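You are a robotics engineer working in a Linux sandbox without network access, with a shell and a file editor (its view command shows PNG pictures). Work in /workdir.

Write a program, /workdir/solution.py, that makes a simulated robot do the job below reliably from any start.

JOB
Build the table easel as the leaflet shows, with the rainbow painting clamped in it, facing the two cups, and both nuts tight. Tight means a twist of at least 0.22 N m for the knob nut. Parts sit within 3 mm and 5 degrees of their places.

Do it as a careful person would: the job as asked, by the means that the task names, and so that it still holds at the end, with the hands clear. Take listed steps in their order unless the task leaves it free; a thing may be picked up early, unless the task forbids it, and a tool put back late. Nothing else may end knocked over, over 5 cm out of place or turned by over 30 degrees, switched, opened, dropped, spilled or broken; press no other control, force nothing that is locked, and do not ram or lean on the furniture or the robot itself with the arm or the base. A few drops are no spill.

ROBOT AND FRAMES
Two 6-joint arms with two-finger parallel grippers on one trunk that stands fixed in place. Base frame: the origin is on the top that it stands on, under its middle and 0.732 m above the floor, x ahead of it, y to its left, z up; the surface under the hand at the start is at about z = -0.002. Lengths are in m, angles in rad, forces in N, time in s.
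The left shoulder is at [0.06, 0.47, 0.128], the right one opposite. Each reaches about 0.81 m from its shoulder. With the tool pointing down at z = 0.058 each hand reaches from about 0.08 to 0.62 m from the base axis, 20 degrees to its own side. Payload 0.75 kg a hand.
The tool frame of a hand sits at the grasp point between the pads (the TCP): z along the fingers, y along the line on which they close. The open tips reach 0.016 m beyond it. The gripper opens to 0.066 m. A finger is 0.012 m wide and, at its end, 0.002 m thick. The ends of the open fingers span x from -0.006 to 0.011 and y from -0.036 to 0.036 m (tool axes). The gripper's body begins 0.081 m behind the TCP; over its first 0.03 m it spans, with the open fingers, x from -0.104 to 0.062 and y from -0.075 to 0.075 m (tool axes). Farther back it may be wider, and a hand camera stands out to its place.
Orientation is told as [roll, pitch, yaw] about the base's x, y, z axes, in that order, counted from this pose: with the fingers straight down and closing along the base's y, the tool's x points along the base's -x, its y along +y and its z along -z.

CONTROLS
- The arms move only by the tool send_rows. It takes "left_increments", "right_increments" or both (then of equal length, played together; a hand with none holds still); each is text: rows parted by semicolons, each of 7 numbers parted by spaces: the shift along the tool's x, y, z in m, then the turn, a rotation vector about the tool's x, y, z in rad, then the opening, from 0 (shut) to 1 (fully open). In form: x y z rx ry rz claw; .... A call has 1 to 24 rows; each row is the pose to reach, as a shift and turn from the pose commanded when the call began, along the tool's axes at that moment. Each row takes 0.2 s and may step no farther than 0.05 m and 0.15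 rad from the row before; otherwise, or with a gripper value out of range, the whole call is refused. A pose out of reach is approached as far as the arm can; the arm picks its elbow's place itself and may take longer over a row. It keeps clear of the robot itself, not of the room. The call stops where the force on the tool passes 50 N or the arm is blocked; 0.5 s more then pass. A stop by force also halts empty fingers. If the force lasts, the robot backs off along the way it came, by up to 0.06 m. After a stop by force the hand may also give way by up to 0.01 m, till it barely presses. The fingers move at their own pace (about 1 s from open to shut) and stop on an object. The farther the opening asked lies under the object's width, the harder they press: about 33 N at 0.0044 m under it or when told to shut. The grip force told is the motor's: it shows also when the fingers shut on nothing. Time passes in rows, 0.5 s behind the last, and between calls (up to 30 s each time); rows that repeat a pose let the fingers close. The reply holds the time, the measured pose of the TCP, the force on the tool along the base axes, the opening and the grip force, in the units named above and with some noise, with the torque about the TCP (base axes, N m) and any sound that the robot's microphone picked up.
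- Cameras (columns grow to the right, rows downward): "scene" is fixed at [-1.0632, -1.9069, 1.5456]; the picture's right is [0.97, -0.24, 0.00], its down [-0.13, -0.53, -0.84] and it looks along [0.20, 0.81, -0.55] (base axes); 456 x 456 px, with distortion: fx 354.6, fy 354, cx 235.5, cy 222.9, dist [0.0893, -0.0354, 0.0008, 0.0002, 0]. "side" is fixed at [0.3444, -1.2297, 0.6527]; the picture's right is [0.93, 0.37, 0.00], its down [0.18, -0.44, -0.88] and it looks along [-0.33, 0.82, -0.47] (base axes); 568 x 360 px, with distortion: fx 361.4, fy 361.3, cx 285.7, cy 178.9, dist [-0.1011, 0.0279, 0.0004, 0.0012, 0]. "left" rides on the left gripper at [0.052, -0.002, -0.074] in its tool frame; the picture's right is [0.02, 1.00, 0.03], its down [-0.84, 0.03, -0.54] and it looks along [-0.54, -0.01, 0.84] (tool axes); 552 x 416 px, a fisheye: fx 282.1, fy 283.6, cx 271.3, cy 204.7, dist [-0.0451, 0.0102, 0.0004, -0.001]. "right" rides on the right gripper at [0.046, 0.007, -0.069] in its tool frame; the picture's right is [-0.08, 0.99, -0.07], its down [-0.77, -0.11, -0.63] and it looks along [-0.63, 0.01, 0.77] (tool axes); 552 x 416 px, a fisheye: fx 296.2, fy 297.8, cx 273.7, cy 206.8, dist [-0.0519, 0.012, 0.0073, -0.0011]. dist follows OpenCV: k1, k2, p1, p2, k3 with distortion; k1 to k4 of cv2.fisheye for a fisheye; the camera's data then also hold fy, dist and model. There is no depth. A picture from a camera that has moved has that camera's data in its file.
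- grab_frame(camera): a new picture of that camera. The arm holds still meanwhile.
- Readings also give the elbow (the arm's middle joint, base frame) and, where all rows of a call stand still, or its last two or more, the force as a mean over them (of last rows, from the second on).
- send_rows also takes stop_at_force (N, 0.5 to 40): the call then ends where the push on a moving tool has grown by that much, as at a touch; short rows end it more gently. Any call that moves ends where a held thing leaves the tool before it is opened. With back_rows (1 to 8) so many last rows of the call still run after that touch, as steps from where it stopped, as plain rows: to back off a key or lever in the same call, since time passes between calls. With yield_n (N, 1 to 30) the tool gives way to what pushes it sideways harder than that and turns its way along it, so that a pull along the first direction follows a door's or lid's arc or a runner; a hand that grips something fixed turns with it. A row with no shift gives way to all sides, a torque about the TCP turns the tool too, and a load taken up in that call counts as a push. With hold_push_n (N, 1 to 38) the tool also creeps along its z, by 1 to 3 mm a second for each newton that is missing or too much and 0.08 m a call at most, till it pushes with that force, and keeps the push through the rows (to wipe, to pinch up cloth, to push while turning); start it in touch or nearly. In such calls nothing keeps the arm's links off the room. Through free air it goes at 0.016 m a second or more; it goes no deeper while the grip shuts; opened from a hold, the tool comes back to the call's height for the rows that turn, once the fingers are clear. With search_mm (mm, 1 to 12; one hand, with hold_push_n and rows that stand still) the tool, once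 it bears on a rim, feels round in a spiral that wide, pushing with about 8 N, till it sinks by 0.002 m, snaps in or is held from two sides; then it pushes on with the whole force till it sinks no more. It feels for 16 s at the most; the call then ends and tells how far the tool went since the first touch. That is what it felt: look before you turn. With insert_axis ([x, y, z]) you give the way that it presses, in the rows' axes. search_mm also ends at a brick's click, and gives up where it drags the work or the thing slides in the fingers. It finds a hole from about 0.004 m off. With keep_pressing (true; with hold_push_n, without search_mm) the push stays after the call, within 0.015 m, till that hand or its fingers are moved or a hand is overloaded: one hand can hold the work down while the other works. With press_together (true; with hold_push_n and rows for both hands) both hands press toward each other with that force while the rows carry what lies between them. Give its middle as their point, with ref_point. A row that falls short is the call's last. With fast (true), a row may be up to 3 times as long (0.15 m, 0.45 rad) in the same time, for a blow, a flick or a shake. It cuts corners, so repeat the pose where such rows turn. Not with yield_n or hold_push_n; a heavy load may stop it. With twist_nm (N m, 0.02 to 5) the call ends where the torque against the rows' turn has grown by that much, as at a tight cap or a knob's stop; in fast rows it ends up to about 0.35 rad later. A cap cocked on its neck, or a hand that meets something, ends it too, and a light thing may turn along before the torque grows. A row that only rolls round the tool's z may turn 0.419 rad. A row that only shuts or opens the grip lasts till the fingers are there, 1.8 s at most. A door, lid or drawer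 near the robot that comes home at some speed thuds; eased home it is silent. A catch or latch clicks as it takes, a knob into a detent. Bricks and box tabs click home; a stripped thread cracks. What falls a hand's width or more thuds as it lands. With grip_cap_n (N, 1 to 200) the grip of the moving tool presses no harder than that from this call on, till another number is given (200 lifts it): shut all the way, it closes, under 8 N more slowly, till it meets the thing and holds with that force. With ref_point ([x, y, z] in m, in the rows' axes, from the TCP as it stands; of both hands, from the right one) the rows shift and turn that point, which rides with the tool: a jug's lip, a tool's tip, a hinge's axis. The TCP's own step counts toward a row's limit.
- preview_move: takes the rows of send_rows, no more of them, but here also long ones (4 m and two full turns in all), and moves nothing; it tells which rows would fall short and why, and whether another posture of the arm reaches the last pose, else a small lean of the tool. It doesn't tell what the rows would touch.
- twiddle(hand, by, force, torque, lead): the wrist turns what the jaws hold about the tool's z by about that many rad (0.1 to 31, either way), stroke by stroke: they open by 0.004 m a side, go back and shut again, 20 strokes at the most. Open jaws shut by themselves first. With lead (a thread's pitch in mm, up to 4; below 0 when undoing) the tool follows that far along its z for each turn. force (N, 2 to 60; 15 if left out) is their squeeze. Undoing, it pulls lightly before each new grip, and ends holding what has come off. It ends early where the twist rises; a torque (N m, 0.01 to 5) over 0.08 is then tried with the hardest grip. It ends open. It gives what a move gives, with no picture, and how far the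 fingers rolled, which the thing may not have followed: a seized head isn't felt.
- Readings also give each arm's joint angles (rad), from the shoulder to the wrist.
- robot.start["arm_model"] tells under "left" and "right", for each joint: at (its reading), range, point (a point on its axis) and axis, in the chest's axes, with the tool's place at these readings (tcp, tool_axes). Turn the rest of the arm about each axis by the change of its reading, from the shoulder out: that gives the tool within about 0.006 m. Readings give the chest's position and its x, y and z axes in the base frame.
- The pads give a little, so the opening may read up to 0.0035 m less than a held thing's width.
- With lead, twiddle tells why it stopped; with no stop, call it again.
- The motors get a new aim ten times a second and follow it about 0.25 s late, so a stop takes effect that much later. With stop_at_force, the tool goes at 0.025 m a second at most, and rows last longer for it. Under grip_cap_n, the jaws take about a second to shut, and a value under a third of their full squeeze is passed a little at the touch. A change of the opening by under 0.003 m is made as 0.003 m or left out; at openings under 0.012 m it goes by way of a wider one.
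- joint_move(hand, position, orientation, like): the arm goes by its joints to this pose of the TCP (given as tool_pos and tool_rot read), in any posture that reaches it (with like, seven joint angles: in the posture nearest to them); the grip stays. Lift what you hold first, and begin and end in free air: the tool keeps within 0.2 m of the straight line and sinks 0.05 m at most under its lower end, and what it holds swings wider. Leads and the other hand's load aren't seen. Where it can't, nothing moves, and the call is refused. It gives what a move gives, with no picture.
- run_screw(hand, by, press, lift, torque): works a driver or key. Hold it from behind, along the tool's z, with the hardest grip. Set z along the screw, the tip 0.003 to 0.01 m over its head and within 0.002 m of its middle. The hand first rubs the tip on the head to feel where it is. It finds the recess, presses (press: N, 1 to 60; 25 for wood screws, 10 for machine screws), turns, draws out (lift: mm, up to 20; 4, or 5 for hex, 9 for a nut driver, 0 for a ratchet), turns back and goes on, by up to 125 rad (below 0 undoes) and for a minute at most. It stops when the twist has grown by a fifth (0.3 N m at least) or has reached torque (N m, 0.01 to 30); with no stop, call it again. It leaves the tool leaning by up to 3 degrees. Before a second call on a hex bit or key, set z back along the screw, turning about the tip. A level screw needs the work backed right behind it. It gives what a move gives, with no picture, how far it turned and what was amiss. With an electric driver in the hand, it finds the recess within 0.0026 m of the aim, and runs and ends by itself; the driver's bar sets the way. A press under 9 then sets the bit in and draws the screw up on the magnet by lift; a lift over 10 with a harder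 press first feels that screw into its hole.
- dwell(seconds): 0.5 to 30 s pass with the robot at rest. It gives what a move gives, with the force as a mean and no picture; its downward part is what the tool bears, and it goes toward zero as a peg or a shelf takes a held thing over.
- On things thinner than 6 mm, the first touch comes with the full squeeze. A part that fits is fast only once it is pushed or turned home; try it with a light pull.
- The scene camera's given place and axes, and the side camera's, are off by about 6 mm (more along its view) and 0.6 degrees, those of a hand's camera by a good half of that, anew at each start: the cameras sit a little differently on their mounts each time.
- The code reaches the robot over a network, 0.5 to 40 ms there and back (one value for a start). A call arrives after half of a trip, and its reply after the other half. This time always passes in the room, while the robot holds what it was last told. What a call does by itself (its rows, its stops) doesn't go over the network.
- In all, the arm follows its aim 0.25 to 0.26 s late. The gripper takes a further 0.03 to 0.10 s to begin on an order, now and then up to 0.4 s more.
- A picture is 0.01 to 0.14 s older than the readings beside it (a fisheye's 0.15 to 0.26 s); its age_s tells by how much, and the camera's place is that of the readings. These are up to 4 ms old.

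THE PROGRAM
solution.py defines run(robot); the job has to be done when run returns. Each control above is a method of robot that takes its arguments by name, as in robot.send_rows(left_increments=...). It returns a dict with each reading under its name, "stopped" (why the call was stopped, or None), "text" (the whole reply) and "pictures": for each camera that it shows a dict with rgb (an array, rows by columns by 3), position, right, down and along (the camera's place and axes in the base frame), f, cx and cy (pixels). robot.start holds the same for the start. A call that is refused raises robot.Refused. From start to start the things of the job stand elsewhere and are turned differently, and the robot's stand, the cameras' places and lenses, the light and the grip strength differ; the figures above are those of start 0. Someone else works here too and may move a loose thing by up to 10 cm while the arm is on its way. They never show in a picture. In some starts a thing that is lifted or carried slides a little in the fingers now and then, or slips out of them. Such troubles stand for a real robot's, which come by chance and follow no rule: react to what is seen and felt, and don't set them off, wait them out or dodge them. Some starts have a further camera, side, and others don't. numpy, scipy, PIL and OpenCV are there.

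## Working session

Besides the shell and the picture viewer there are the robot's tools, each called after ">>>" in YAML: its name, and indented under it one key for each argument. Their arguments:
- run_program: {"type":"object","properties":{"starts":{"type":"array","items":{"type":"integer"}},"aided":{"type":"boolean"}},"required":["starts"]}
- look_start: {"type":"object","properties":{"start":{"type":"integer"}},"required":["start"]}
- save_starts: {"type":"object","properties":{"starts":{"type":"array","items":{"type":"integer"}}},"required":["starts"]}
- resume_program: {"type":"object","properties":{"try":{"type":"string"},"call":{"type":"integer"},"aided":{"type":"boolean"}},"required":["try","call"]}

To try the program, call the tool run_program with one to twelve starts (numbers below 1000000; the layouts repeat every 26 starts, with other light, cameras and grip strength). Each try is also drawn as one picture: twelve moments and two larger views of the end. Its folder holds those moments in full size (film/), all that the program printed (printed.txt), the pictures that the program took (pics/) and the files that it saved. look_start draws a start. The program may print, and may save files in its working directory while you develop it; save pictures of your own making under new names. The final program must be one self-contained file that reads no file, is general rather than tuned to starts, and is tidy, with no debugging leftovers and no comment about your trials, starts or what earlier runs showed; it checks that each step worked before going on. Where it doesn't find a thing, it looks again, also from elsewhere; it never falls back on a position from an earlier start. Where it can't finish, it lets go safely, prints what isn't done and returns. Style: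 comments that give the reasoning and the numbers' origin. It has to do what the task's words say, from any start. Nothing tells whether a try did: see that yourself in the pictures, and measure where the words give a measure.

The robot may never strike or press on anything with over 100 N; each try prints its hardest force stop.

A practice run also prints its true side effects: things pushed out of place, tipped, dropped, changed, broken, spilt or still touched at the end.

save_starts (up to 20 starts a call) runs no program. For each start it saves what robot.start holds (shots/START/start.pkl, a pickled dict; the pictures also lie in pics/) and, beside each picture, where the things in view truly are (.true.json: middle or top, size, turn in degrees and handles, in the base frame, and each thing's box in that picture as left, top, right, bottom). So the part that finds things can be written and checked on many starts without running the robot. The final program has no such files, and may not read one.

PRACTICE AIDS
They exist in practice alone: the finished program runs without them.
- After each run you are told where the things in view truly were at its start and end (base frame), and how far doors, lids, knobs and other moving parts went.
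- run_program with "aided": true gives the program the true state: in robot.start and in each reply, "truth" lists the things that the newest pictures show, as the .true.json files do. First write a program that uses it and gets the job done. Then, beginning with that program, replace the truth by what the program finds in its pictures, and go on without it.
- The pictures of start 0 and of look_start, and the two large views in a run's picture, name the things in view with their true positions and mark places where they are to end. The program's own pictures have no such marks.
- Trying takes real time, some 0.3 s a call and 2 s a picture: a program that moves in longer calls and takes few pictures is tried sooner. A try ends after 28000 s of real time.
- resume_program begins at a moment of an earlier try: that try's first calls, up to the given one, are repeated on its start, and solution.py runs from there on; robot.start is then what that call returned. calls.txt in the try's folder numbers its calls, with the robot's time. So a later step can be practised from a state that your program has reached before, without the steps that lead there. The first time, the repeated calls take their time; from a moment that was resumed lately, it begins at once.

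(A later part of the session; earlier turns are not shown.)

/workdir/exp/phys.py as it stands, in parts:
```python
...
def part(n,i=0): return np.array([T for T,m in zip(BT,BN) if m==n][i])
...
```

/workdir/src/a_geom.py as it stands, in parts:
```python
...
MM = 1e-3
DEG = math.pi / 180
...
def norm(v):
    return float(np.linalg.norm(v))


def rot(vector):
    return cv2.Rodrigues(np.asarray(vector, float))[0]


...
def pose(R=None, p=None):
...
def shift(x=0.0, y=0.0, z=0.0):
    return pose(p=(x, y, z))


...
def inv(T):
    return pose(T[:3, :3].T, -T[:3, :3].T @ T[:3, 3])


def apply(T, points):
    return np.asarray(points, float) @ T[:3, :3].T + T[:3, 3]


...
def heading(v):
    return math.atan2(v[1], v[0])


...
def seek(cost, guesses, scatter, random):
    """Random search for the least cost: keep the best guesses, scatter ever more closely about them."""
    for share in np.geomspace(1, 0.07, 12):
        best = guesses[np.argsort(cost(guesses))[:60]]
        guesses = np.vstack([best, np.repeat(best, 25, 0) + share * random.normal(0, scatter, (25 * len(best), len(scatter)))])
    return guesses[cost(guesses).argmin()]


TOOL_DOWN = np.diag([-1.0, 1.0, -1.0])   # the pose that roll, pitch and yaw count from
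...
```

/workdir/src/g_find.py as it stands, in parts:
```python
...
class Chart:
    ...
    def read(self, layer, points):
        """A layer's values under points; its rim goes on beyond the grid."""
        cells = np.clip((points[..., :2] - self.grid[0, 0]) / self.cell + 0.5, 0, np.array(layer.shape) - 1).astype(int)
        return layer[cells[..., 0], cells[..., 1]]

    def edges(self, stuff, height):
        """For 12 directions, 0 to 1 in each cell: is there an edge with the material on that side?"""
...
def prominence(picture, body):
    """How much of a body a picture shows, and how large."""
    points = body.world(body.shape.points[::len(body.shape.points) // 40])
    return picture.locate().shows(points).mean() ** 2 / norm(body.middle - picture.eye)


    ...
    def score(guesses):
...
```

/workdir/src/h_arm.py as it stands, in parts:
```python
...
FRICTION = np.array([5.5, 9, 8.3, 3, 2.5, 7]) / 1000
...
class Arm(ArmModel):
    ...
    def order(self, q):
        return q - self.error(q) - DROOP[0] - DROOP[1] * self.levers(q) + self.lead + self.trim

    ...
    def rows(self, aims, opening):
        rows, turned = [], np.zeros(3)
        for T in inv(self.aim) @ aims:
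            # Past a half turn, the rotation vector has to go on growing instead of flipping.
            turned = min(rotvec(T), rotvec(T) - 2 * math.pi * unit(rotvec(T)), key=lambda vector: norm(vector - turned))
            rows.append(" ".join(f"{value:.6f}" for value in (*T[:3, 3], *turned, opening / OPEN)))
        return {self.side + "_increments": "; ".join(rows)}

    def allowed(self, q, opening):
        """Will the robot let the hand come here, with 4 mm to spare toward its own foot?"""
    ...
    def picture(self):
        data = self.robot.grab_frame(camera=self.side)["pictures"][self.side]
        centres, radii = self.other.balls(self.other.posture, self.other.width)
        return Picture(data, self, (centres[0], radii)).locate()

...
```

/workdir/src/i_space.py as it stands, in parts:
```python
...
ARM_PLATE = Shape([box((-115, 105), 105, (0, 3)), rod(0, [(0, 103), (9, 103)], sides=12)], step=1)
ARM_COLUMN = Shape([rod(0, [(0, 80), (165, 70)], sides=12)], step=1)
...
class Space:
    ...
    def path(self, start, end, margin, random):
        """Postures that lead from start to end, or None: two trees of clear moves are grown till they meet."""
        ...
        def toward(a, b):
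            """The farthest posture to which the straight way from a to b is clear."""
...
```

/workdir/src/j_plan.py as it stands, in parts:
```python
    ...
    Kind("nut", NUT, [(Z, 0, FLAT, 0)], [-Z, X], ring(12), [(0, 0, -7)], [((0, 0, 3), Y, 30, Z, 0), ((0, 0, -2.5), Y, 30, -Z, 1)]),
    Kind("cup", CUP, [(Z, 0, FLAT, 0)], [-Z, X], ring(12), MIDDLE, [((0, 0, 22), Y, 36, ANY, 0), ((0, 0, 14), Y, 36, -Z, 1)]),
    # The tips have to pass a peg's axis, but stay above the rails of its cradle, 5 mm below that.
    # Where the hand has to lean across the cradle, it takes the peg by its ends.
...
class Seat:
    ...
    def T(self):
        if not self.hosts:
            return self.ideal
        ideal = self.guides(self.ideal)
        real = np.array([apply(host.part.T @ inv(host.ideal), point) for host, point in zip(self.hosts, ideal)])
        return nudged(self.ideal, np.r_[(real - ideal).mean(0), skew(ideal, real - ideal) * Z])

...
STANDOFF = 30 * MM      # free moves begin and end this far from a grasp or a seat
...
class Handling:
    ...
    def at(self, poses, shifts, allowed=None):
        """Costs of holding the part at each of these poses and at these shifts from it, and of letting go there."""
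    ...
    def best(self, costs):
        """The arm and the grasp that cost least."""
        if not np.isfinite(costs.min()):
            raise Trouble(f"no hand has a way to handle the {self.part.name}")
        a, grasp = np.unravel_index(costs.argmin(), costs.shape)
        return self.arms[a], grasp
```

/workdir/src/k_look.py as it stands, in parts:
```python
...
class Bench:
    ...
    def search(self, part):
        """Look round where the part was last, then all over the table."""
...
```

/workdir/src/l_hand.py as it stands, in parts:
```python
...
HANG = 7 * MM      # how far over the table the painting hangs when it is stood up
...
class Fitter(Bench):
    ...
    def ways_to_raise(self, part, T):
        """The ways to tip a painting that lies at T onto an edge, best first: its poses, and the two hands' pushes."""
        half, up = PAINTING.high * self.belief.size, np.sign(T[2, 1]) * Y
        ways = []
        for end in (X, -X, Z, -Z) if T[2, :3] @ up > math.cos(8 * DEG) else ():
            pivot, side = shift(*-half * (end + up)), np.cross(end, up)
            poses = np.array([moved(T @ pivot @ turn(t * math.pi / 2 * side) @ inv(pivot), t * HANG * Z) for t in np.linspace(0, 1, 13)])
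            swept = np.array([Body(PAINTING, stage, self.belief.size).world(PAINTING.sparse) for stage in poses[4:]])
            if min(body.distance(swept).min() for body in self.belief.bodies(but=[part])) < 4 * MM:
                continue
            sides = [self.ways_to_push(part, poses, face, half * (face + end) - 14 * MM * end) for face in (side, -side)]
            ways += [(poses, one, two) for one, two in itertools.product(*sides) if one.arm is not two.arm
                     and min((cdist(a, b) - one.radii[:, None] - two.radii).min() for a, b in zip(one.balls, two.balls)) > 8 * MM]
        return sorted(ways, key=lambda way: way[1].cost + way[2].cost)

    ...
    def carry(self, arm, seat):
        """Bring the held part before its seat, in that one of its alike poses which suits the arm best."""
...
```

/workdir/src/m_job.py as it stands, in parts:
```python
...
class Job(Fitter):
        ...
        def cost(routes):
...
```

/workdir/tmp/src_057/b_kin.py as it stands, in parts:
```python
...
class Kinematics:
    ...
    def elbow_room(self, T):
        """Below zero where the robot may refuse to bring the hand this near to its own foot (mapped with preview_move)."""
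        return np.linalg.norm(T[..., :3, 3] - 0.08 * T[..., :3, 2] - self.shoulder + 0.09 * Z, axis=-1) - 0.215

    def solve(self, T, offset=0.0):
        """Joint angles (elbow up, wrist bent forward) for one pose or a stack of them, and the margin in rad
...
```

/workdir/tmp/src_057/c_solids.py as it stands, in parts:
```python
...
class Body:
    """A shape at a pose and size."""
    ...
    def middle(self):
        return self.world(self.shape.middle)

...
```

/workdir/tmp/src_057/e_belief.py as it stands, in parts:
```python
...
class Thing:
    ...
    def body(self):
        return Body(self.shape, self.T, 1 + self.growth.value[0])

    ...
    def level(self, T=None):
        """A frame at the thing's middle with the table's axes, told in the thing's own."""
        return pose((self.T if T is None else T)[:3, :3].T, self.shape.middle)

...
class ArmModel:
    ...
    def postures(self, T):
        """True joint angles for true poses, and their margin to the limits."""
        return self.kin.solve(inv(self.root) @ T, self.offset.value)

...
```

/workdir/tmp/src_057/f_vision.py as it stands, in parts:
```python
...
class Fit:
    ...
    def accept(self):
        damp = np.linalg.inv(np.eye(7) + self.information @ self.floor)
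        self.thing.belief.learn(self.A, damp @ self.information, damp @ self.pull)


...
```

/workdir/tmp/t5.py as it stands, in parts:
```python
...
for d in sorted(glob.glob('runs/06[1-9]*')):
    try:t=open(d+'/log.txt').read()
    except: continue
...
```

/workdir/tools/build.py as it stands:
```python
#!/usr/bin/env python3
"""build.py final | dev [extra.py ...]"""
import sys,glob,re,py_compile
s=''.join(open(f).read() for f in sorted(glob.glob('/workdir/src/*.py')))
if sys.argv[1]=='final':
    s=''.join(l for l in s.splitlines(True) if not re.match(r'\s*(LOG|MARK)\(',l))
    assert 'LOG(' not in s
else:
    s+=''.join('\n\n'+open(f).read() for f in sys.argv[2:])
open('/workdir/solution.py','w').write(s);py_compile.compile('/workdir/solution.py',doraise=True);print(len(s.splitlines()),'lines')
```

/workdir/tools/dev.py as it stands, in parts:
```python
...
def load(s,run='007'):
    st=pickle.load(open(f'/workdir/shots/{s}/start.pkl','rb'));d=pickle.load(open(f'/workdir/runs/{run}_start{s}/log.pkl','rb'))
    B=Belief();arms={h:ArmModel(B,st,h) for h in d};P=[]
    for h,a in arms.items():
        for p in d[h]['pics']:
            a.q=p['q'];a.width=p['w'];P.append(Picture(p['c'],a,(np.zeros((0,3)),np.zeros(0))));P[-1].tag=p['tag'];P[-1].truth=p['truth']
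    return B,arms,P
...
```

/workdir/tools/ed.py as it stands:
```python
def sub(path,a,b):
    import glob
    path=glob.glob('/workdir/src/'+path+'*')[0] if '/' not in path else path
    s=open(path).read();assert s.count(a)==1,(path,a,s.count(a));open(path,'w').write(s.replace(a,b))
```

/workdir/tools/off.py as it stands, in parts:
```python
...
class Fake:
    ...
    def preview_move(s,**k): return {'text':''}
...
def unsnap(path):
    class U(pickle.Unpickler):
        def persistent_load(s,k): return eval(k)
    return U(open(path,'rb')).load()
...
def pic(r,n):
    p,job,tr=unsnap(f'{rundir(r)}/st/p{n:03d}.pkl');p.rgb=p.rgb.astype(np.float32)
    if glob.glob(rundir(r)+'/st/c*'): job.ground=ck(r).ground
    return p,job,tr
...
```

View /workdir/tmp/a.png

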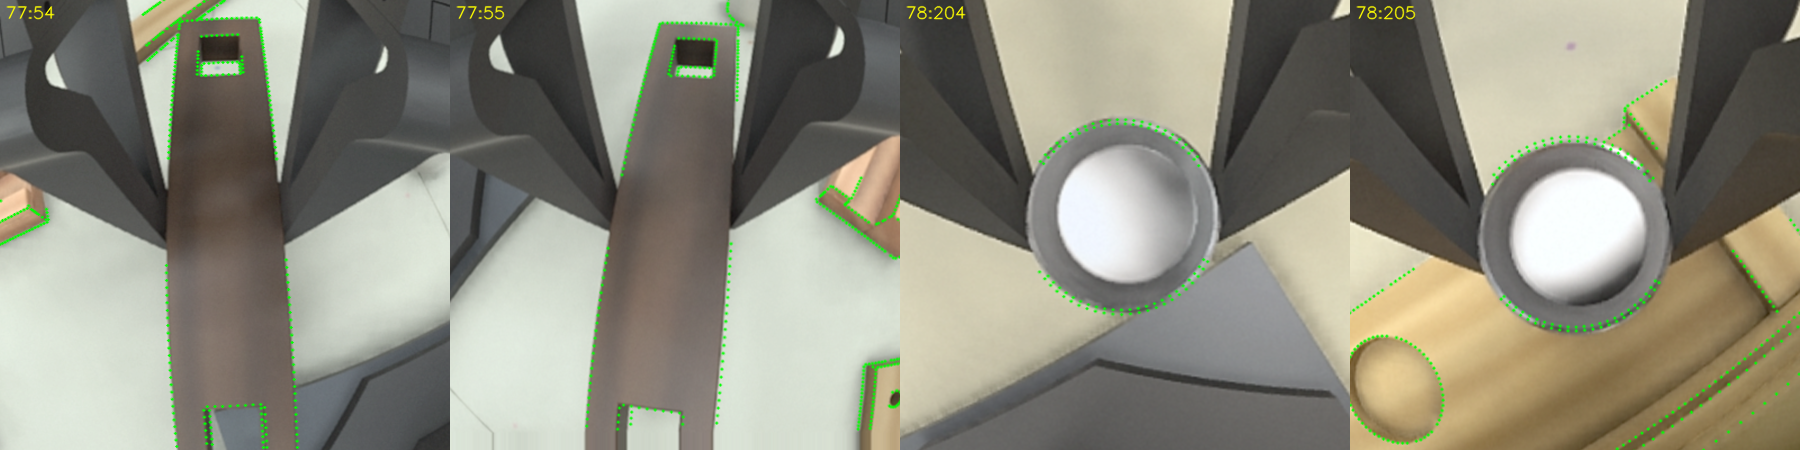

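```bash
cd /workdir && cat > tmp/t4.py <<'E'
from off import *
import re,collections
tot=collections.Counter()
for d in sorted(glob.glob('runs/05[89]*')+glob.glob('runs/06[01]*')):
    t=open(d+'/log.txt').read()
    for blk in t.split(' PIC ')[1:]:
        n=int(blk.split()[0])
        m=re.search(r'fit (\D+) 0\.7 \d+ (\S+) \S+\n(?:.*fit \1 5 \d+ (\S+) \S+\n)?(?:.*fit \1 8 \d+ (\S+) \S+\n)?',blk)
        if not m or 'face' in blk: continue
        tot[m[1]]+=1;q=[float(x) for x in m.groups()[1:] if x]
        if np.argmax(q)>0 and max(q)>.5 and m[1] in('cup','nut','peg'):
            p,job,tr=unsnap(f'{d}/st/p{n:03d}.pkl');own=p.arm.load is not None;part=p.arm.load or p.arm.other.load
            if part is None: continue
            c=[x for x in tr if part.name in x['name'] and norm(np.array(x['centre'])-part.body.middle)<.03]
            est=np.degrees(np.arccos(abs(part.T[2,2]) if part.name!='peg' else np.hypot(*part.T[:2,2])))
            if own: print(d[5:].replace('_start',':'),n,m[1],q,round(est),c[0].get('tilt') if c else None,end=' | ')
print(tot)
E
tools/py tmp/t4.py
```

```text
058:130 82 peg [0.72, 0.86] 3 90 | 058:130 196 cup [0.68, 0.7, 0.67] 3 1 | 058:130 206 cup [0.72, 0.78, 0.78] 8 1 | 058:135 73 peg [0.72, 0.76, 0.73] 2 90 | 058:135 94 peg [0.56, 0.82] 2 90 | 058:135 231 cup [0.61, 0.7, 0.69] 0 0 | 058:140 74 peg [0.64, 0.64, 0.66] 5 90 | 058:140 75 peg [0.68, 0.86] 0 85 | 058:140 216 cup [0.55, 0.91] 9 9 | 058:140 223 cup [0.75, 0.77, 0.72] 2 1 | 058:140 231 cup [0.67, 0.81] 3 0 | 059:134 74 peg [0.69, 0.73, 0.71] 0 91 | 059:134 75 peg [0.63, 0.86] 4 93 | 059:134 86 peg [0.65, 0.67, 0.64] 0 90 | 059:134 206 cup [0.46, 0.83] 11 11 | 059:136 72 peg [0.72, 0.75, 0.74] 5 90 | 059:136 73 peg [0.55, 0.69, 0.62] 2 95 | 059:136 87 peg [0.65, 0.82] 3 90 | 059:136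 208 cup [0.66, 0.73, 0.62] 3 0 | 059:138 99 peg [0.75, 0.76, 0.61] 1 91 | 059:138 107 peg [0.73, 0.93] 0 89 | 059:138 209 nut [0.79, 0.8, 0.72] 1 1 | 059:142 81 peg [0.74, 0.78, 0.79] 5 90 | 059:142 90 peg [0.74, 0.89] 0 89 | 059:147 219 cup [0.72, 0.74, 0.58] 2 2 | 059:150 91 peg [0.7, 0.83] 0 91 | 059:150 99 peg [0.76, 0.75, 0.79] 0 90 | 059:150 253 cup [0.67, 0.69, 0.51] 3 0 | 060:158 82 peg [0.75, 0.81] 1 91 | 060:158 95 peg [0.74, 0.79, 0.77] 1 90 | 060:158 96 peg [0.7, 0.89] 1 92 | 060:159 57 peg [0.76, 0.79, 0.78] 3 90 | 060:159 63 peg [0.74, 0.8] 1 90 | 060:159 71 peg [0.75, 0.84] 1 90 | 060:159 203 cup [0.79, 0.85] 6 2 | 060:165 67 peg [0.74, 0.73, 0.77] 0 90 | 060:165 80 peg [0.74, 0.84] 1 91 | 060:167 97 peg [0.78, 0.89] 1 90 | 060:170 80 peg [0.62, 0.81] 3 90 | 060:171 62 peg [0.79, 0.89] 2 90 | 061:163 77 peg [0.66, 0.67, 0.68] 5 90 | 061:163 78 peg [0.78, 0.82] 4 86 | 061:163 83 peg [0.57, 0.83] 3 90 | 061:163 170 nut [0.73, 0.74, 0.63] 0 1 | 061:163 217 cup [0.7, 0.69, 0.75] 14 1 | 061:163 218 cup [0.75, 0.77, 0.72] 6 14 | 061:163 231 cup [0.61, 0.79, 0.69] 6 0 | 061:172 104 peg [0.74, 0.82] 2 91 | 061:174 138 peg [0.75, 0.78, 0.74] 7 90 | 061:174 139 peg [0.68, 0.73, 0.78] 8 83 | 061:174 140 peg [0.74, 0.7, 0.78] 2 90 | 061:174 256 cup [0.76, 0.77, 0.67] 2 1 | 061:174 267 cup [0.74, 0.75, 0.7] 3 3 | 061:175 82 peg [0.77, 0.81] 1 91 | 061:175 94 peg [0.79, 0.86] 0 90 | 061:175 171 nut [0.74, 0.86] 1 1 | 061:175 232 cup [0.68, 0.73, 0.58] 4 1 | 061:175 306 cup [0.51, 0.54, 0.45] 0 1 | 061:175 307 cup [0.56, 0.6, 0.5] 5 1 | 061:178 72 peg [0.78, 0.79, 0.76] 1 89 | 061:178 77 peg [0.62, 0.89] 1 90 | 061:178 84 peg [0.66, 0.63, 0.67] 2 90 | 061:178 85 peg [0.71, 0.77, 0.74] 0 88 | 061:178 149 nut [0.74, 0.77, 0.63] 1 1 | 061:178 204 cup [0.73, 0.8, 0.79] 8 0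 | 061:178 205 cup [0.79, 0.78, 0.86] 19 9 | 061:179 74 peg [0.74, 0.83] 1 91 | Counter({'cup': 309, 'peg': 255, 'nut': 226, 'upright': 219, 'painting': 161, 'clamp bar': 134, 'foot rail': 130, 'ledge': 128, 'head rail': 114})
```

```bash
cd /workdir && tools/lg 061_start172 262 345 1 | grep -v PIC | cut -c1-130 | grep -v "SAID\|MARK" | head -24; cat > tmp/t4.py <<'E'
from off import *
for n in (75,81):
    p,job,tr=pic('061_start172',n);a=p.arm;print(a.q,a.T[:3,3],a.T[:3,2],a.T[:3,0],a.kin.elbow_room(a.T))
E
tools/py tmp/t4.py; tools/lg 061_start172 1150 1200 1 | cut -c1-160 | grep -v "MARK\|PIC" | head -20
```

```text
 266 look_at upright 0.89 [0.26 0.05 0.5 ] TRUE [-0.4 -1.2 -0.4] tilt 0
 269 fetch foot rail direct 2.734517260804689 by table 6.388440279412309 here 0.49181023266156 finish 0.46203831462141615
 269 take right foot rail [-76.     0.     3.69] [ 0.71 -0.   -0.71] [ 0.71 -0.    0.71]
 274 TROUBLE the right arm was stopped: out of reach
 287 identified foot rail True [ 304.13 -195.41    7.99] [ 0.   -0.01  1.  ] [([0.301, -0.196, 0.008], 61.0, 0)]
 287 fetch foot rail direct 2.9147780644593304 by table 6.560599713394082 here 0.49869940331624873 finish 0.4450582927550904
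 287 take right foot rail [-66.     0.     3.69] [ 0.71 -0.   -0.71] [ 0.71 -0.    0.71]
 291 settle 1 0.3 1.7
 297 gone [ 1.86  3.34  1.37  3.07 -7.57 -0.62] width 30.7
 298 TROUBLE the foot rail slipped out of the right hand
 313 identified foot rail True [ 302.43 -194.81    7.88] [ 0.   -0.01  1.  ] [([0.3, -0.196, 0.008], 62.0, 0)]
 313 fetch foot rail direct 2.8439707156138287 by table 6.729249274164894 here 0.6676359669194544 finish 0.4350598847121615
 313 take right foot rail [-76.     0.     3.69] [ 0.71 -0.   -0.71] [ 0.71 -0.    0.71]
 317 TROUBLE the right arm was stopped: out of reach
 330 identified foot rail True [ 302.33 -194.98    7.78] [-0. -0.  1.] [([0.3, -0.196, 0.008], 62.0, 0)]
 330 fetch foot rail direct 2.7720193207303416 by table 6.841326224382383 here 0.856702279582906 finish 0.4304211206250633
 330 take right foot rail [-76.     0.     3.69] [ 0.71 -0.   -0.71] [ 0.71 -0.    0.71]
 335 TROUBLE the right arm was stopped: out of reach
[ 0.47 -0.26  2.82  1.85  0.43  0.83] [ 0.26 -0.28  0.04] [ 0.34  0.63 -0.7 ] [0.33 0.62 0.72] 0.01573996499811811
[ 0.47 -0.27  2.82  1.83  0.43  0.85] [ 0.26 -0.28  0.04] [ 0.34  0.63 -0.7 ] [0.33 0.62 0.71] 0.016279686820814376
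1153 settle 7 0.7 0.7
1156 insert miss 1.0 1.4 doubt 2.07
1157 settle 1 0.4 0.2
1160 insert miss 1.0 1.2 doubt 1.0
1166 SAID send_rows ['stopped in row 3 (right hand): the held thing left the tool; the commanded pose is now the measured one'] stopped in row 3 (right hand): t
1166 TROUBLE the head rail slipped out of the right hand
1185 missing nut 0.28 True [0. 0.]
1193 missing nut 0.22 True [0. 0.]
1197 identified head rail False [ 285.16 -112.05   13.73] [-0.    1.    0.02] [([0.283, -0.015, 0.237], -74.0, 1)]
```

```bash
cd /workdir && cat > tmp/e.py <<'E'
from ed import sub
sub('k_','''            if quality > best[0]:
                fit.accept()''','''            # A hand sees its own load from one side only, and a fit that is little better may be quite wrong.
            if quality > best[0] + 0.1 * (best[0] > 0.55 and picture.arm.load is part):
                fit.accept()''')
sub('h_','''                back = np.copysign(np.maximum(abs(back), 0.012 + 2 * FRICTION), back)
''','''                back = np.copysign(np.maximum(abs(back), 0.012 + 2 * FRICTION), back)
                back = np.clip(back, self.kin.low + 0.02 - self.order(q), self.kin.high - 0.02 - self.order(q))
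''')
sub('b_','- 0.215','- 0.24')
sub('h_','-0.06 < self.kin.elbow_room','-0.085 < self.kin.elbow_room')
sub('i_','elbow_room(T) / 4','elbow_room(T) / 6')
sub('j_','''            lack = -space.arm.kin.elbow_room(tools[0])
            for k in np.flatnonzero(np.isfinite(cost) & (lack > 0)):
                cost[k] += lack[k] / (20 * MM) if space.arm.allowed(postures[0, k], opening) else np.inf
''','''            lack = -space.arm.kin.elbow_room(tools[:3]).T
            for k in np.flatnonzero(np.isfinite(cost) & (lack.max(1) > 0)):
                tightest = postures[lack[k].argmax(), k]
                cost[k] += lack[k].max() / (30 * MM) if space.arm.allowed(tightest, opening) else np.inf
''')
sub('l_','''        handling = self.handling(arm.load, arm.load.kind.alike @ inv(arm.load.value), arm.release)
''','''        # The fingertips may stand out beyond it by now. Then they touch the table first, and it drops that little.
        holds = arm.load.kind.alike @ inv(arm.load.value) @ shift(z=-3 * MM * self.setbacks)
        handling = self.handling(arm.load, holds, arm.release)
''')
sub('l_','''        self.carry(arm, seat)
        part, eyes, run_up = arm.load, [], 5 * MM
''','''        part, eyes, run_up = arm.load, [], 5 * MM
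''')
sub('l_','''    def insert(self, arm, seat):
''','''    def fit(self, arm, seat):
        """Carry the held part to its seat and put it in."""
        self.carry(arm, seat)
        part = arm.load
        try:
            self.insert(arm, seat)
        except Trouble:
            if part.tumbled:      # it has slipped out right there, so it may have fallen in
                seat.receive(part)
                seat.expect(0)
            raise

    def insert(self, arm, seat):
''')
sub('l_','''                part.seat, seat.part, seat.checked = seat, part, False
''','''                seat.receive(part)
''')
sub('j_','''    def expect(self, distance):''','''    def receive(self, part):
        part.seat, self.part, self.checked, part.tumbled = self, part, False, False

    def expect(self, distance):''')
sub('m_','''        self.insert(arm, seat)''','''        self.fit(arm, seat)''')
sub('m_','''self.insert(*self.fetch''','''self.fit(*self.fetch''')
E
tools/py tmp/e.py; tools/lq 061_start174 60 280 | grep -i "drag\|stand up\|identified\|TROUBLE\|route\|take" | cut -c1-190; python3 - <<'E'
import sys;sys.path.insert(0,'tools')
import glob,json
print(glob.glob('runs/061_start174/film/*')[:14])
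E
```

```text
 61 route [ 0.37 0.12 -1.49] [ 0.33 0.08 -1.51 0.25 0.03 -1.55 0.25 0. -1.57] [2.54] [ 0. 0. 0. 0. 0. 0. 0. 17.7 0. 0. 21.45 0. 0. ]
 63 take right head rail [0. 0. 4.61] [-0.26 0. -0.97] [-0.97 0. 0.26]
 85 route [ 0.37 0.12 -1.49] [ 0.29 0.05 -1.51 0.26 0.03 -1.55 0.25 0. -1.57] [1.53] [ 0. 0. 0. 0. 0. 0. 0. 0. 0. 0. 16.36 0. 0. ]
 89 take right cup [ 0. 0. 22.] [-0. -0. -1.] [-0.87 -0.5 0. ]
 112 route [ 0.37 0.12 -1.49] [ 0.31 0.07 -1.51 0.26 0.03 -1.54 0.26 0. -1.56] [0.53] [0. 0. 0. 0. 0. 0. 0. 0. 0. 0. 0. 0. 0.]
 112 take left base [-89.25 54. 13. ] [ 0. -0. -1.] [ 0. -1. 0.]
 139 identified painting True [446.33 370.38 28.97] [ 0.07 0.92 -0.39] [([0.44, 0.36, 0.02], -101.0, 67)]
 139 drag left painting [ 23.57 -55.04 0. -46.81 -210.04 0. ] [-0.15 -0.09 -0.98]
 170 identified painting True [457.81 341.72 10.5 ] [-0.02 1. -0.06] [([0.45, 0.34, 0.01], -122.0, 86)]
 170 drag left painting [ 4.52 -42.93 0. -53.45 -198.25 0. ] [-0.15 -0.09 -0.98]
 196 identified painting True [423.17 172.86 6.53] [0. 1. 0.] [([0.42, 0.17, 0.00], 177.0, 90)]
 196 stand up right [ 0. 0. -1.] [ 0.17 0.63 -0.75 0.46 0.11 0.02]
 210 stand up left [-0. -0. 1.] [ 0.09 -0.6 -0.8 0.48 0.24 0.02]
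 245 identified painting True [350.01 176.17 63.51] [-1. -0. 0.09] [([0.34, 0.17, 0.06], 86.0, 85)]
 248 take left upright [ 0. 0. 115.] [-1. 0. 0.] [-0. 0. -1.]
 252 TROUBLE the upright is no longer where it was
 264 identified upright True [387.62 339.14 19.21] [0.97 0.21 0.09] [([0.33, 0.36, 0.02], -60.0, 90), ([0.38, 0.33, 0.01], 144.0, 85), ([0.35, 0.35, 0.00], -108
 264 take left upright [ 0. 0. 115.] [-1. 0. 0.] [-0. 0. -1.]
 274 TROUBLE the fingers didn't close on the upright
['runs/061_start174/film/06_1038s.png', 'runs/061_start174/film/07_1281s.png', 'runs/061_start174/film/00_0s.png', 'runs/061_start174/film/04_436s.png', 'runs/061_start174/film/05_682s.png', 'runs/061_start174/film/09_1942s.png', 'runs/061_start174/film/08_1579s.png', 'runs/061_start174/film/02_168s.png', 'runs/061_start174/film/11_3080s.png', 'runs/061_start174/film/01_81s.png', 'runs/061_start174/film/10_2519s.png', 'runs/061_start174/film/03_279s.png']
```

```bash
cd /workdir && for c in "130 139" "160 170" "186 196"; do tools/lg 061_start174 $c | grep PIC | tail -3 | head -1; done; a=$(tools/lg 061_start174 125 139 | grep PIC | tail -3 | head -1 | awk '{print $NF=="" ? "" : $(NF-1)}'); b=$(tools/lg 061_start174 155 170 | grep PIC | tail -3 | head -1 | awk '{print $(NF-1)}'); c=$(tools/lg 061_start174 253 264 | grep PIC | tail -3 | head -1 | awk '{print $(NF-1)}'); python3 tools/off.py 061_start174 $a,$b,$c "f=1.05,cols=3,raw=True"; cat > tmp/t4.py <<E
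from off import *
for n in (5,$a,$b,$c):
    print([(t['name'],t['centre'],t['yaw']) for t in pic('061_start174',n)[2] if t['name'] in('slotted block','upright board')])
E
tools/py tmp/t4.py; grep -rhi "side effects" runs/*/*.txt 2>/dev/null | sort | uniq -c | head -5; ls runs/061_start174
```

```text
 134 PIC 41 left
 164 PIC 48 left
 191 PIC 54 left
[]
[('upright board', [0.366, 0.37, 0.006], -104.0), ('slotted block', [0.546, 0.379, 0.008], -47.0)]
[('slotted block', [0.582, 0.355, 0.008], -29.0), ('upright board', [0.366, 0.37, 0.006], -104.0)]
[('upright board', [0.351, 0.35, 0.006], -108.0)]
calls.txt
film
film.png
log.txt
pics
printed.txt
solution.py
st
```

View /workdir/tmp/a.png

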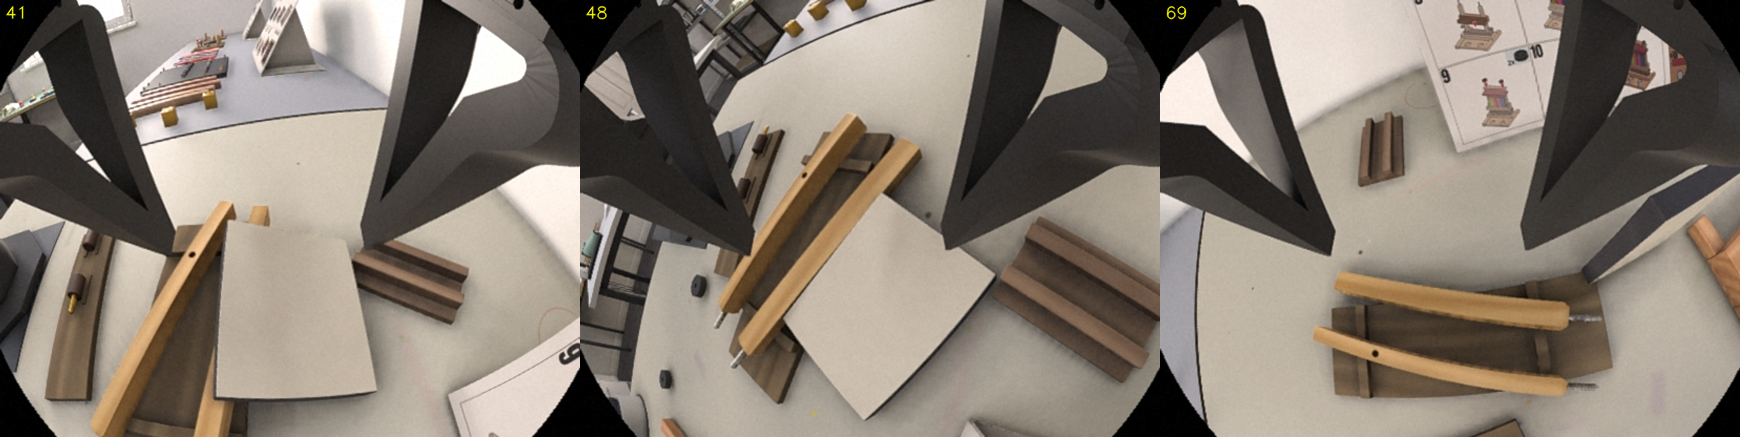

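```bash
cd /workdir; grep -c "def fit\|def receive" src/l_hand.py src/j_plan.py; n=$(grep -m1 "TROUBLE the cup slipped" runs/061_start175/log.txt | cut -c3-6); tools/lq 061_start175 $n 2000 | grep -i "identified\|TROUBLE\|mouth\|fetch\|take" | sed 's/([^()]*0.0[01]\], -[0-9.]*, 0),//' | cut -c1-170 | head -24
```

```text
src/l_hand.py:1
src/j_plan.py:1
1636 TROUBLE the cup slipped out of the right hand
1654 mouth -1.22
1654 identified cup True [ 249.81 -226.81 15.35] [0. 0.04 1. ] [ ([0.25, -0.22, 0.00], -72.0, 0)]
1657 fetch cup direct 0.66 by table 4.40 here 0.24 finish 0.29
1657 take right cup [ 0. 0. 22.] [-0.26 0. -0.97] [-0.97 0. 0.26]
1678 TROUBLE the cup slipped out of the right hand
1704 fetch cup direct 0.57 by table 4.31 here 0.27 finish 0.29
1704 take right cup [ 0. 0. 22.] [-0.22 -0.13 -0.97] [-0.84 -0.48 0.26]
1767 identified cup False [178.14 33.33 22.99] [0. 0.02 1. ] [([0.18, -0.04, 0.01], 5.0, 0), ([0.18, 0.03, 0.01], -115.0, 0)]
1775 identified cup False [177.97 34.84 24.02] [0. 0.06 1. ] [([0.18, -0.04, 0.01], 5.0, 0), ([0.18, 0.03, 0.01], -115.0, 0)]
1785 identified cup False [ 291.23 -222.66 34.21] [ 0.81 -0. 0.59] [([0.18, -0.04, 0.01], 5.0, 0), ([0.18, 0.03, 0.01], -115.0, 0)]
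1796 identified cup False [377.37 327.4 21.84] [ 0.99 -0.01 0.11] [([0.18, -0.04, 0.01], 5.0, 0), ([0.18, 0.03, 0.01], -115.0, 0)]
1817 identified cup False [ 275.24 -211.31 42.62] [-0.02 -0.51 0.86] [([0.18, -0.04, 0.01], 5.0, 0), ([0.18, 0.03, 0.01], -115.0, 0)]
1836 identified cup False [ 334.33 -289.74 18.69] [ 0.99 0.01 -0.12] [([0.18, -0.04, 0.01], 5.0, 0), ([0.18, 0.03, 0.01], -115.0, 0)]
1856 identified cup False [ 146.63 -572.43 33.68] [ 0.96 -0. -0.27] [([0.18, -0.04, 0.01], 5.0, 0), ([0.18, 0.03, 0.01], -115.0, 0)]
1867 TROUBLE a cup is nowhere to be seen
1883 identified cup False [ 5.27 -549.85 36.56] [ 1. -0. 0.09] [([0.18, -0.04, 0.01], 5.0, 0), ([0.18, 0.03, 0.01], -115.0, 0)]
1899 identified cup False [ 286.03 -193.72 44.07] [ 0.94 0.01 -0.34] [([0.18, -0.04, 0.01], 5.0, 0), ([0.18, 0.03, 0.01], -115.0, 0)]
1910 identified cup False [ 354.31 -249.6 47.86] [ 0.97 -0.04 0.24] [([0.18, -0.04, 0.01], 5.0, 0), ([0.18, 0.03, 0.01], -115.0, 0)]
1938 mouth -0.69
1938 identified cup True [178.64 34.1 20.81] [-0.02 0.05 1. ] [([0.18, -0.04, 0.01], 5.0, 0), ([0.18, 0.03, 0.01], -115.0, 0)]
1939 fetch cup direct 0.74 by table 4.75 here 0.45 finish 0.29
1939 take left cup [ 0. 0. 22.] [ 0.22 -0.13 -0.97] [ 0.84 -0.48 0.26]
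```

```bash
cd /workdir && python3 tools/build.py final && cp solution.py tmp/final.py && (python3 -m pyflakes tmp/final.py 2>&1 | head; python3 - <<'E'
import re,collections,ast
s=open('tmp/final.py').read()
w=collections.Counter(re.findall(r'[A-Za-z_]\w*',s))
t=ast.parse(s);names=set()
for n in ast.walk(t):
    if isinstance(n,(ast.FunctionDef,ast.ClassDef)): names.add(n.name)
    if isinstance(n,ast.Name) and isinstance(n.ctx,ast.Store): names.add(n.id)
    if isinstance(n,ast.Attribute) and isinstance(n.ctx,ast.Store): names.add(n.attr)
    if isinstance(n,ast.arg): names.add(n.arg)
print([n for n in names if w[n]<2])
for f in ast.walk(t):
    if isinstance(f,ast.FunctionDef):
        st={n.id for n in ast.walk(f) if isinstance(n,ast.Name) and isinstance(n.ctx,ast.Store)}|{a.arg for a in f.args.args}
        ld={n.id for n in ast.walk(f) if isinstance(n,ast.Name) and isinstance(n.ctx,ast.Load)}
        if st-ld-{'_','self'}: print(f.name,st-ld-{'_','self'})
L=[len(l) for l in s.split('\n')];print(sum(l>120 for l in L),sum(l>130 for l in L),max(L))
E
); grep -n -i "start [0-9]\|trial\|earlier run\|truth\|debug" tmp/final.py | head
```

```text
2732 lines
python3.13: No module named pyflakes
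['stuffs']
choose {'score'}
57 11 138
```

```bash
cd /workdir && grep -n "stuffs" src/* tools/*.py | cut -c1-120; grep -n "def choose" -A28 src/g_find.py; awk 'length>128 && !/^ *LOG/{print FILENAME": "$0}' src/*
```

```text
src/c_solids.py:51:        self.stuffs = np.array([s.stuff for s in solids])
122:def choose(thing, candidates, pictures, mm=4, least=0.5):
123-    """Try the candidate poses in turn and keep the best, if it fits well enough."""
124-    belief = thing.belief
125-    before, best = belief.save(), (least, None)
126-    for score, rest, T in candidates:
127-        points = Body(thing.shape, T, belief.size).world(thing.shape.points[::5])
128-        if all((body.distance(points) < 0).mean() < 0.15 for body in belief.bodies(but=[thing])):
129-            rest.put(thing, T, mm, min(8, mm * MM / thing.shape.radius / DEG))
130-            # Far to the side lie the things of other benches, so there a find has to be more convincing.
131-            quality = examine(thing, pictures) - 0.2 * ramp(abs(points[:, 1].mean()), 0.56, 0.68)
132-            # So has one that was free to tilt, all the more if it has sunk into the table.
133-            quality -= (rest.rough[1] > 10) * (0.06 + ramp(-thing.body.world(thing.shape.corners)[:, 2].min(), 3 * MM, 30 * MM))
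134-            LOG(thing.name, "cand", round(float(score), 2), (apply(T, thing.shape.middle) * 1e3).round(), round(heading(T[:3, :3] @ rest.R[0]) / DEG), round(quality, 2), level=2)
135-            if quality > best[0]:
136-                best = quality, belief.save()
137-            belief.restore(before)
138-    if best[1]:
139-        belief.restore(best[1])
140-    return best[0] if best[1] else 0
141-
142-
143-BENCH = (-0.05, -0.82), (0.76, 0.82)      # the part of the table that the hands can get at
144-
145-
146-def find_leaflets(pictures):
147-    """Leaflets are as pale as the room, so they are found by their pattern: drawings with white between them."""
148-    chart, layers = Chart(pictures, (0.1, -1.2), (1.1, 1.2), 8 * MM), []
149-    for height in DRAWING_HEIGHTS:
150-        total, count = np.zeros((2, *chart.grid.shape[:2]))
src/g_find.py:         layers = {key: np.pad(self.edges(*key), ((0, 0), (pad, pad), (pad, pad))) for key in sorted(set(zip(rest.stuff, heights)))}
src/g_find.py:             ink = chart.read(layer, np.stack([x + u * np.cos(yaw) - v * np.sin(yaw), y + u * np.sin(yaw) + v * np.cos(yaw)], -1))
src/g_find.py:         best = seek(lambda guesses: -score(guesses.clip(low, high)), everywhere[:100], (0.015, 0.015, 0.06, 0.03), random).clip(low, high)
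src/h_arm.py:         return f" {len(way)} (row" not in self.robot.preview_move(**self.rows(way, opening))["text"]      # it lists the short rows
src/h_arm.py:         T = pose(R @ rot(-tilt * DEG * Y) @ TOOL_DOWN @ rot(roll * DEG * Z), self.kin.shoulder * [1, 1, 0] + R @ [reach, 0, height])
src/i_space.py:                     direct.append(next((k for k in ahead if toward(corners[direct[-1]], corners[k]) is corners[k]), direct[-1] + 1))
src/j_plan.py:     Kind("nut", NUT, [(Z, 0, FLAT, 0)], [-Z, X], ring(12), [(0, 0, -7)], [((0, 0, 3), Y, 30, Z, 0), ((0, 0, -2.5), Y, 30, -Z, 1)]),
src/k_look.py:         self.belief.fixed = [Body(shape, shift(*arm.kin.shoulder[:2])) for arm in self.arms for shape in (ARM_PLATE, ARM_COLUMN)]
src/k_look.py:         for farther, arm in itertools.product((1, 1.3, 1.7, 2.3), sorted(free, key=lambda a: norm(points.mean(0) - a.kin.shoulder))):
src/k_look.py:             if part.known and not part.tumbled and part not in (*but, picture.arm.other.load) and prominence(picture, part.body) > 0.5:
src/l_hand.py:         flat = [level.at(body.middle[:2] + legs[1, :2], heading(part.T[:3, :3] @ level.R[0]), self.belief.size) for legs in ways]
src/l_hand.py:         legs = next((legs for legs, T in zip(ways, flat) if not part.needs_both_hands or len(self.ways_to_raise(part, T)) > 20), ways[0])
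src/l_hand.py:         path = np.array([apply(T, point + (7 * MM + STANDOFF) * face)] + [apply(stage, point + 7 * MM * face) for stage in poses[::2]])
src/l_hand.py:         costs += np.repeat(askew ** 2, 16) + abs(tools[1, :, 2, 0])      # with their edge level, they touch where they are aimed
src/l_hand.py:             poses = np.array([moved(T @ pivot @ turn(t * math.pi / 2 * side) @ inv(pivot), t * HANG * Z) for t in np.linspace(0, 1, 13)])
src/l_hand.py:                      and min((cdist(a, b) - one.radii[:, None] - two.radii).min() for a, b in zip(one.balls, two.balls)) > 8 * MM]
src/m_job.py:         picture = self.view(points, 0.09 + part.shape.radius + last / 2, elevation=(3, 65), unlike=eyes[-2:] + end_on, side=front)
```

```bash
cd /workdir && cp -r src tmp/src_061 && cat > tmp/e.py <<'E'
from ed import sub
sub('c_','''        self.stuffs = np.array([s.stuff for s in solids])
''','')
sub('g_','for score, rest, T in candidates:','for _, rest, T in candidates:')
sub('g_','round(float(score), 2)','round(float(_), 2)')
sub('g_','''        layers = {key: np.pad(self.edges(*key), ((0, 0), (pad, pad), (pad, pad))) for key in sorted(set(zip(rest.stuff, heights)))}
''','''        layers = {key: np.pad(self.edges(*key), ((0, 0), (pad, pad), (pad, pad)))
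                  for key in sorted(set(zip(rest.stuff, heights)))}
''')
sub('g_','''            ink = chart.read(layer, np.stack([x + u * np.cos(yaw) - v * np.sin(yaw), y + u * np.sin(yaw) + v * np.cos(yaw)], -1))
''','''            ink = chart.read(layer, np.stack([x + u * np.cos(yaw) - v * np.sin(yaw),
                                              y + u * np.sin(yaw) + v * np.cos(yaw)], -1))
''')
sub('g_','''        best = seek(lambda guesses: -score(guesses.clip(low, high)), everywhere[:100], (0.015, 0.015, 0.06, 0.03), random).clip(low, high)
''','''        best = seek(lambda guesses: -score(guesses.clip(low, high)), everywhere[:100],
                    (0.015, 0.015, 0.06, 0.03), random).clip(low, high)
''')
sub('h_','''        return f" {len(way)} (row" not in self.robot.preview_move(**self.rows(way, opening))["text"]      # it lists the short rows
''','''        short_rows = self.robot.preview_move(**self.rows(way, opening))["text"]
        return f" {len(way)} (row" not in short_rows
''')
sub('h_','''        T = pose(R @ rot(-tilt * DEG * Y) @ TOOL_DOWN @ rot(roll * DEG * Z), self.kin.shoulder * [1, 1, 0] + R @ [reach, 0, height])
        return self.kin.solve(T)[0]''','''        place = self.kin.shoulder * [1, 1, 0] + R @ [reach, 0, height]
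        return self.kin.solve(pose(R @ rot(-tilt * DEG * Y) @ TOOL_DOWN @ rot(roll * DEG * Z), place))[0]''')
sub('i_','''                    direct.append(next((k for k in ahead if toward(corners[direct[-1]], corners[k]) is corners[k]), direct[-1] + 1))
''','''                    shortcuts = (k for k in ahead if toward(corners[direct[-1]], corners[k]) is corners[k])
                    direct.append(next(shortcuts, direct[-1] + 1))
''')
sub('j_','''[(0, 0, -7)], [((0, 0, 3)''','''[(0, 0, -7)],
         [((0, 0, 3)''')
sub('j_','''MIDDLE, [((0, 0, 22)''','''MIDDLE,
         [((0, 0, 22)''')
sub('k_','''        self.belief.fixed = [Body(shape, shift(*arm.kin.shoulder[:2])) for arm in self.arms for shape in (ARM_PLATE, ARM_COLUMN)]
''','''        self.belief.fixed = [Body(shape, shift(*arm.kin.shoulder[:2]))
                             for arm in self.arms for shape in (ARM_PLATE, ARM_COLUMN)]
''')
sub('k_','''        for farther, arm in itertools.product((1, 1.3, 1.7, 2.3), sorted(free, key=lambda a: norm(points.mean(0) - a.kin.shoulder))):
''','''        free = sorted(free, key=lambda arm: norm(points.mean(0) - arm.kin.shoulder))
        for farther, arm in itertools.product((1, 1.3, 1.7, 2.3), free):
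''')
sub('k_','''            if part.known and not part.tumbled and part not in (*but, picture.arm.other.load) and prominence(picture, part.body) > 0.5:
''','''            shows = part.known and not part.tumbled and prominence(picture, part.body) > 0.5
            if shows and part not in (*but, picture.arm.other.load):
''')
sub('l_','''        flat = [level.at(body.middle[:2] + legs[1, :2], heading(part.T[:3, :3] @ level.R[0]), self.belief.size) for legs in ways]
        legs = next((legs for legs, T in zip(ways, flat) if not part.needs_both_hands or len(self.ways_to_raise(part, T)) > 20), ways[0])
''','''        yaw = heading(part.T[:3, :3] @ level.R[0])
        ends = [level.at(body.middle[:2] + legs[1, :2], yaw, self.belief.size) for legs in ways]
        useful = (legs for legs, T in zip(ways, ends) if not part.needs_both_hands or len(self.ways_to_raise(part, T)) > 20)
        legs = next(useful, ways[0])
''')
sub('l_','''        path = np.array([apply(T, point + (7 * MM + STANDOFF) * face)] + [apply(stage, point + 7 * MM * face) for stage in poses[::2]])
''','''        before = point + 7 * MM * face
        path = np.array([apply(T, before + STANDOFF * face)] + [apply(stage, before) for stage in poses[::2]])
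''')
sub('l_','''        costs += np.repeat(askew ** 2, 16) + abs(tools[1, :, 2, 0])      # with their edge level, they touch where they are aimed
''','''        # With their edge level, the tips touch where they are aimed.
        costs += np.repeat(askew ** 2, 16) + abs(tools[1, :, 2, 0])
''')
sub('l_','''t * HANG * Z) for t in''','''t * HANG * Z)
                              for t in''')
sub('l_','''            ways += [(poses, one, two) for one, two in itertools.product(*sides) if one.arm is not two.arm
                     and min((cdist(a, b) - one.radii[:, None] - two.radii).min() for a, b in zip(one.balls, two.balls)) > 8 * MM]
''','''            for one, two in itertools.product(*sides):
                apart = ((cdist(a, b) - one.radii[:, None] - two.radii).min() for a, b in zip(one.balls, two.balls))
                if one.arm is not two.arm and min(apart) > 8 * MM:
                    ways.append((poses, one, two))
''')
sub('m_','''last / 2, elevation=(3, 65), unlike=eyes[-2:] + end_on, side=front)''','''last / 2,
                            elevation=(3, 65), unlike=eyes[-2:] + end_on, side=front)''')
E
tools/py tmp/e.py; awk 'length>120 && !/^ *LOG/{print substr(FILENAME,5,1)": "$0}' src/*
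```

```text
a:         guesses = np.vstack([best, np.repeat(best, 25, 0) + share * random.normal(0, scatter, (25 * len(best), len(scatter)))])
b:         """Below zero where the robot may refuse to bring the hand this near to its own foot (mapped with preview_move)."""
f:             points = outline.points[k] @ R * (self.start.size + steps[:, 6, None, None]) + apply(view, steps[:, None, :3])
f:                 weight = seen * np.where(outline.faint, 0.3, 1) / (1 + (3 * (target - J @ self.x) / reach) ** 2) / 0.8 ** 2
f:         shown = (which == 0) & ~sunk & (depth < picture.sight[picture.cell(pixels)]) & ((normal * rays).sum(1) < -GRAZING)
g:             if len(chosen) < most and all(norm(xy - p) > 10 * self.cell or abs(wrap(yaw - a)) > 0.7 for _, p, a in chosen):
g:             quality -= (rest.rough[1] > 10) * (0.06 + ramp(-thing.body.world(thing.shape.corners)[:, 2].min(), 3 * MM, 30 * MM))
h:         """The pose to command next, for the arm to get to q and for its tips to bear with that force on what they touch."""
h:         rows = np.r_[0, np.cumsum(np.maximum(np.linalg.norm(np.diff(T[:, :3, 3], axis=0), axis=1) / 0.04, turns / 0.13))]
i:         gaps = np.hypot(np.maximum(centres[..., 2] - BOARD_TOP, 0), self.ground.chart.read(self.ground.clutter, centres))
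i:         near = kin.forward(random.choice([start, end], n) + random.normal(size=(n, 6)) * random.uniform(0.03, 0.5, (n, 1)))
j:         self.propped = [Rest(shape, rest.R[2], 14, (8, 12), rest.turns) for rest in low.values()]      # fallen onto something
j:         level = [same for same in alike if abs(up @ same[:3, :3] @ up) > 0.99]      # the others would only tip the fingers
j:          + [((x, y, width / 2), Z, width, np.sign(y) * Y, 2) for x in (0, -76, 76) for y, width in ((7, 32), (-35, 21))]),
j:          [((x, 0, z), Y, 16, ANY, abs(x) / 100) for x in (0, -26, 26, -52, 52) for z in (-40, 0, 40) if z or abs(x) > 50]),
j: MIRROR_HEIGHTS = {"painting": 0, "clamp bar": 6, "cup": 15}      # turned over about these, they have nearly the same outline
j:         moves = np.array([twists(shift(*-point))[:3] @ (host.part.jacobian() - J) for host, point in zip(self.hosts, points)])
j:         """Take the part to be this far short of home. Its far ends may be 1.5 mm off, and a nut anywhere on its thread."""
j:     uprights = [Seat(base, "upright", (x, 0, SOCKET_FLOOR), BEAM_TOP - SOCKET_FLOOR, [(10, 0)], play=0.3) for x in POSTS]
j:              [Seat(base, "peg", (72 * side, 0, peg), 19, [(12, 0)], [upright], -side * X, frame(-side * X, Z), (0.5, 0.5, 1.5))
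j:              [Seat(base, "painting", (0, -20, groove + 51), 18, past_wall_then_lip, shelf * 2, play=(1.5, 1, 0.5), aft=1)],
j:              # By now its load makes the frame lean forward, 2 mm at the top. These two make up for that with their play.
j:             _, first, same = np.unique(tools.reshape(-1, 16).round(4) + 0.0, axis=0, return_index=True, return_inverse=True)
k:             quality = fit.quality and fit.quality * (0.4 + 0.6 * fit.colour_match()) - 0.04 * i - 0.1 * max(0, norm(fit.x) - 4)
k:         """Fit the parts nearby: they tell where the camera is. A loose one that is missing is sought round its place."""
k:                 if quality is not None and quality < 0.35 and part.parent is None and prominence(picture, part.body) > 2:
k:             if self.detect(part, [picture], middle[:2] - 0.06, middle[:2] + 0.06, max(0.6, quality + 0.02)) or quality > 0.6:
l:         """See how the load sits in the fingers. Only the hand's own camera sees it well enough to follow a long slide."""
l:         """Slides that give a part more room and easier reach (0.35 m from a shoulder), best first: the ends of two legs."""
l:         spared = ground.gaps(ground.clutter + 15 * MM, self.belief.fixed) - 15 * MM      # rather nudge the kit than the leaflet
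l:         order = np.argsort(0.15 * nudge + shove - 2 * gaps[-1] + abs(out - 0.35) + 0.3 * length + (np.hypot(*end.T) < 40 * MM))
l:         useful = (legs for legs, T in zip(ways, ends) if not part.needs_both_hands or len(self.ways_to_raise(part, T)) > 20)
l:             sides = [self.ways_to_push(part, poses, face, half * (face + end) - 14 * MM * end) for face in (side, -side)]
l:         picture = self.view(points, 0.11 + norm(mouth[-1] - mouth[0]) / 3, elevation=(5, 70), unlike=eyes[-2:]) or arm.picture()
l:         picture = self.close_up(part, (-5, 20), side=-part.T[:3, 1]) or self.close_up(part, (20, 50), side=-part.T[:3, 1])
m:         off = np.min([np.linalg.norm([(2 * x - near - far) / (far - near), y / 0.05, wrap(yaw - facing) / (20 * DEG)], axis=0)
m:         out = np.hypot(x + post * abs(np.cos(yaw)) - kin.shoulder[0], abs(y) - post * abs(np.sin(yaw)) + kin.shoulder[1])
m:         shares = np.sort(np.c_[self.random.uniform(size=(len(ends), 3, 2)), np.ones((len(ends), 3, 1))]).transpose(0, 2, 1)
m:                                                 keep_out=[Body(FOOTPRINT, T, 1.3 * self.belief.size) for T in route[::2]])
m:         """Measure a fitted part: at home if it is to be seen there, else along the way in. Tells whether it was seen."""
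```

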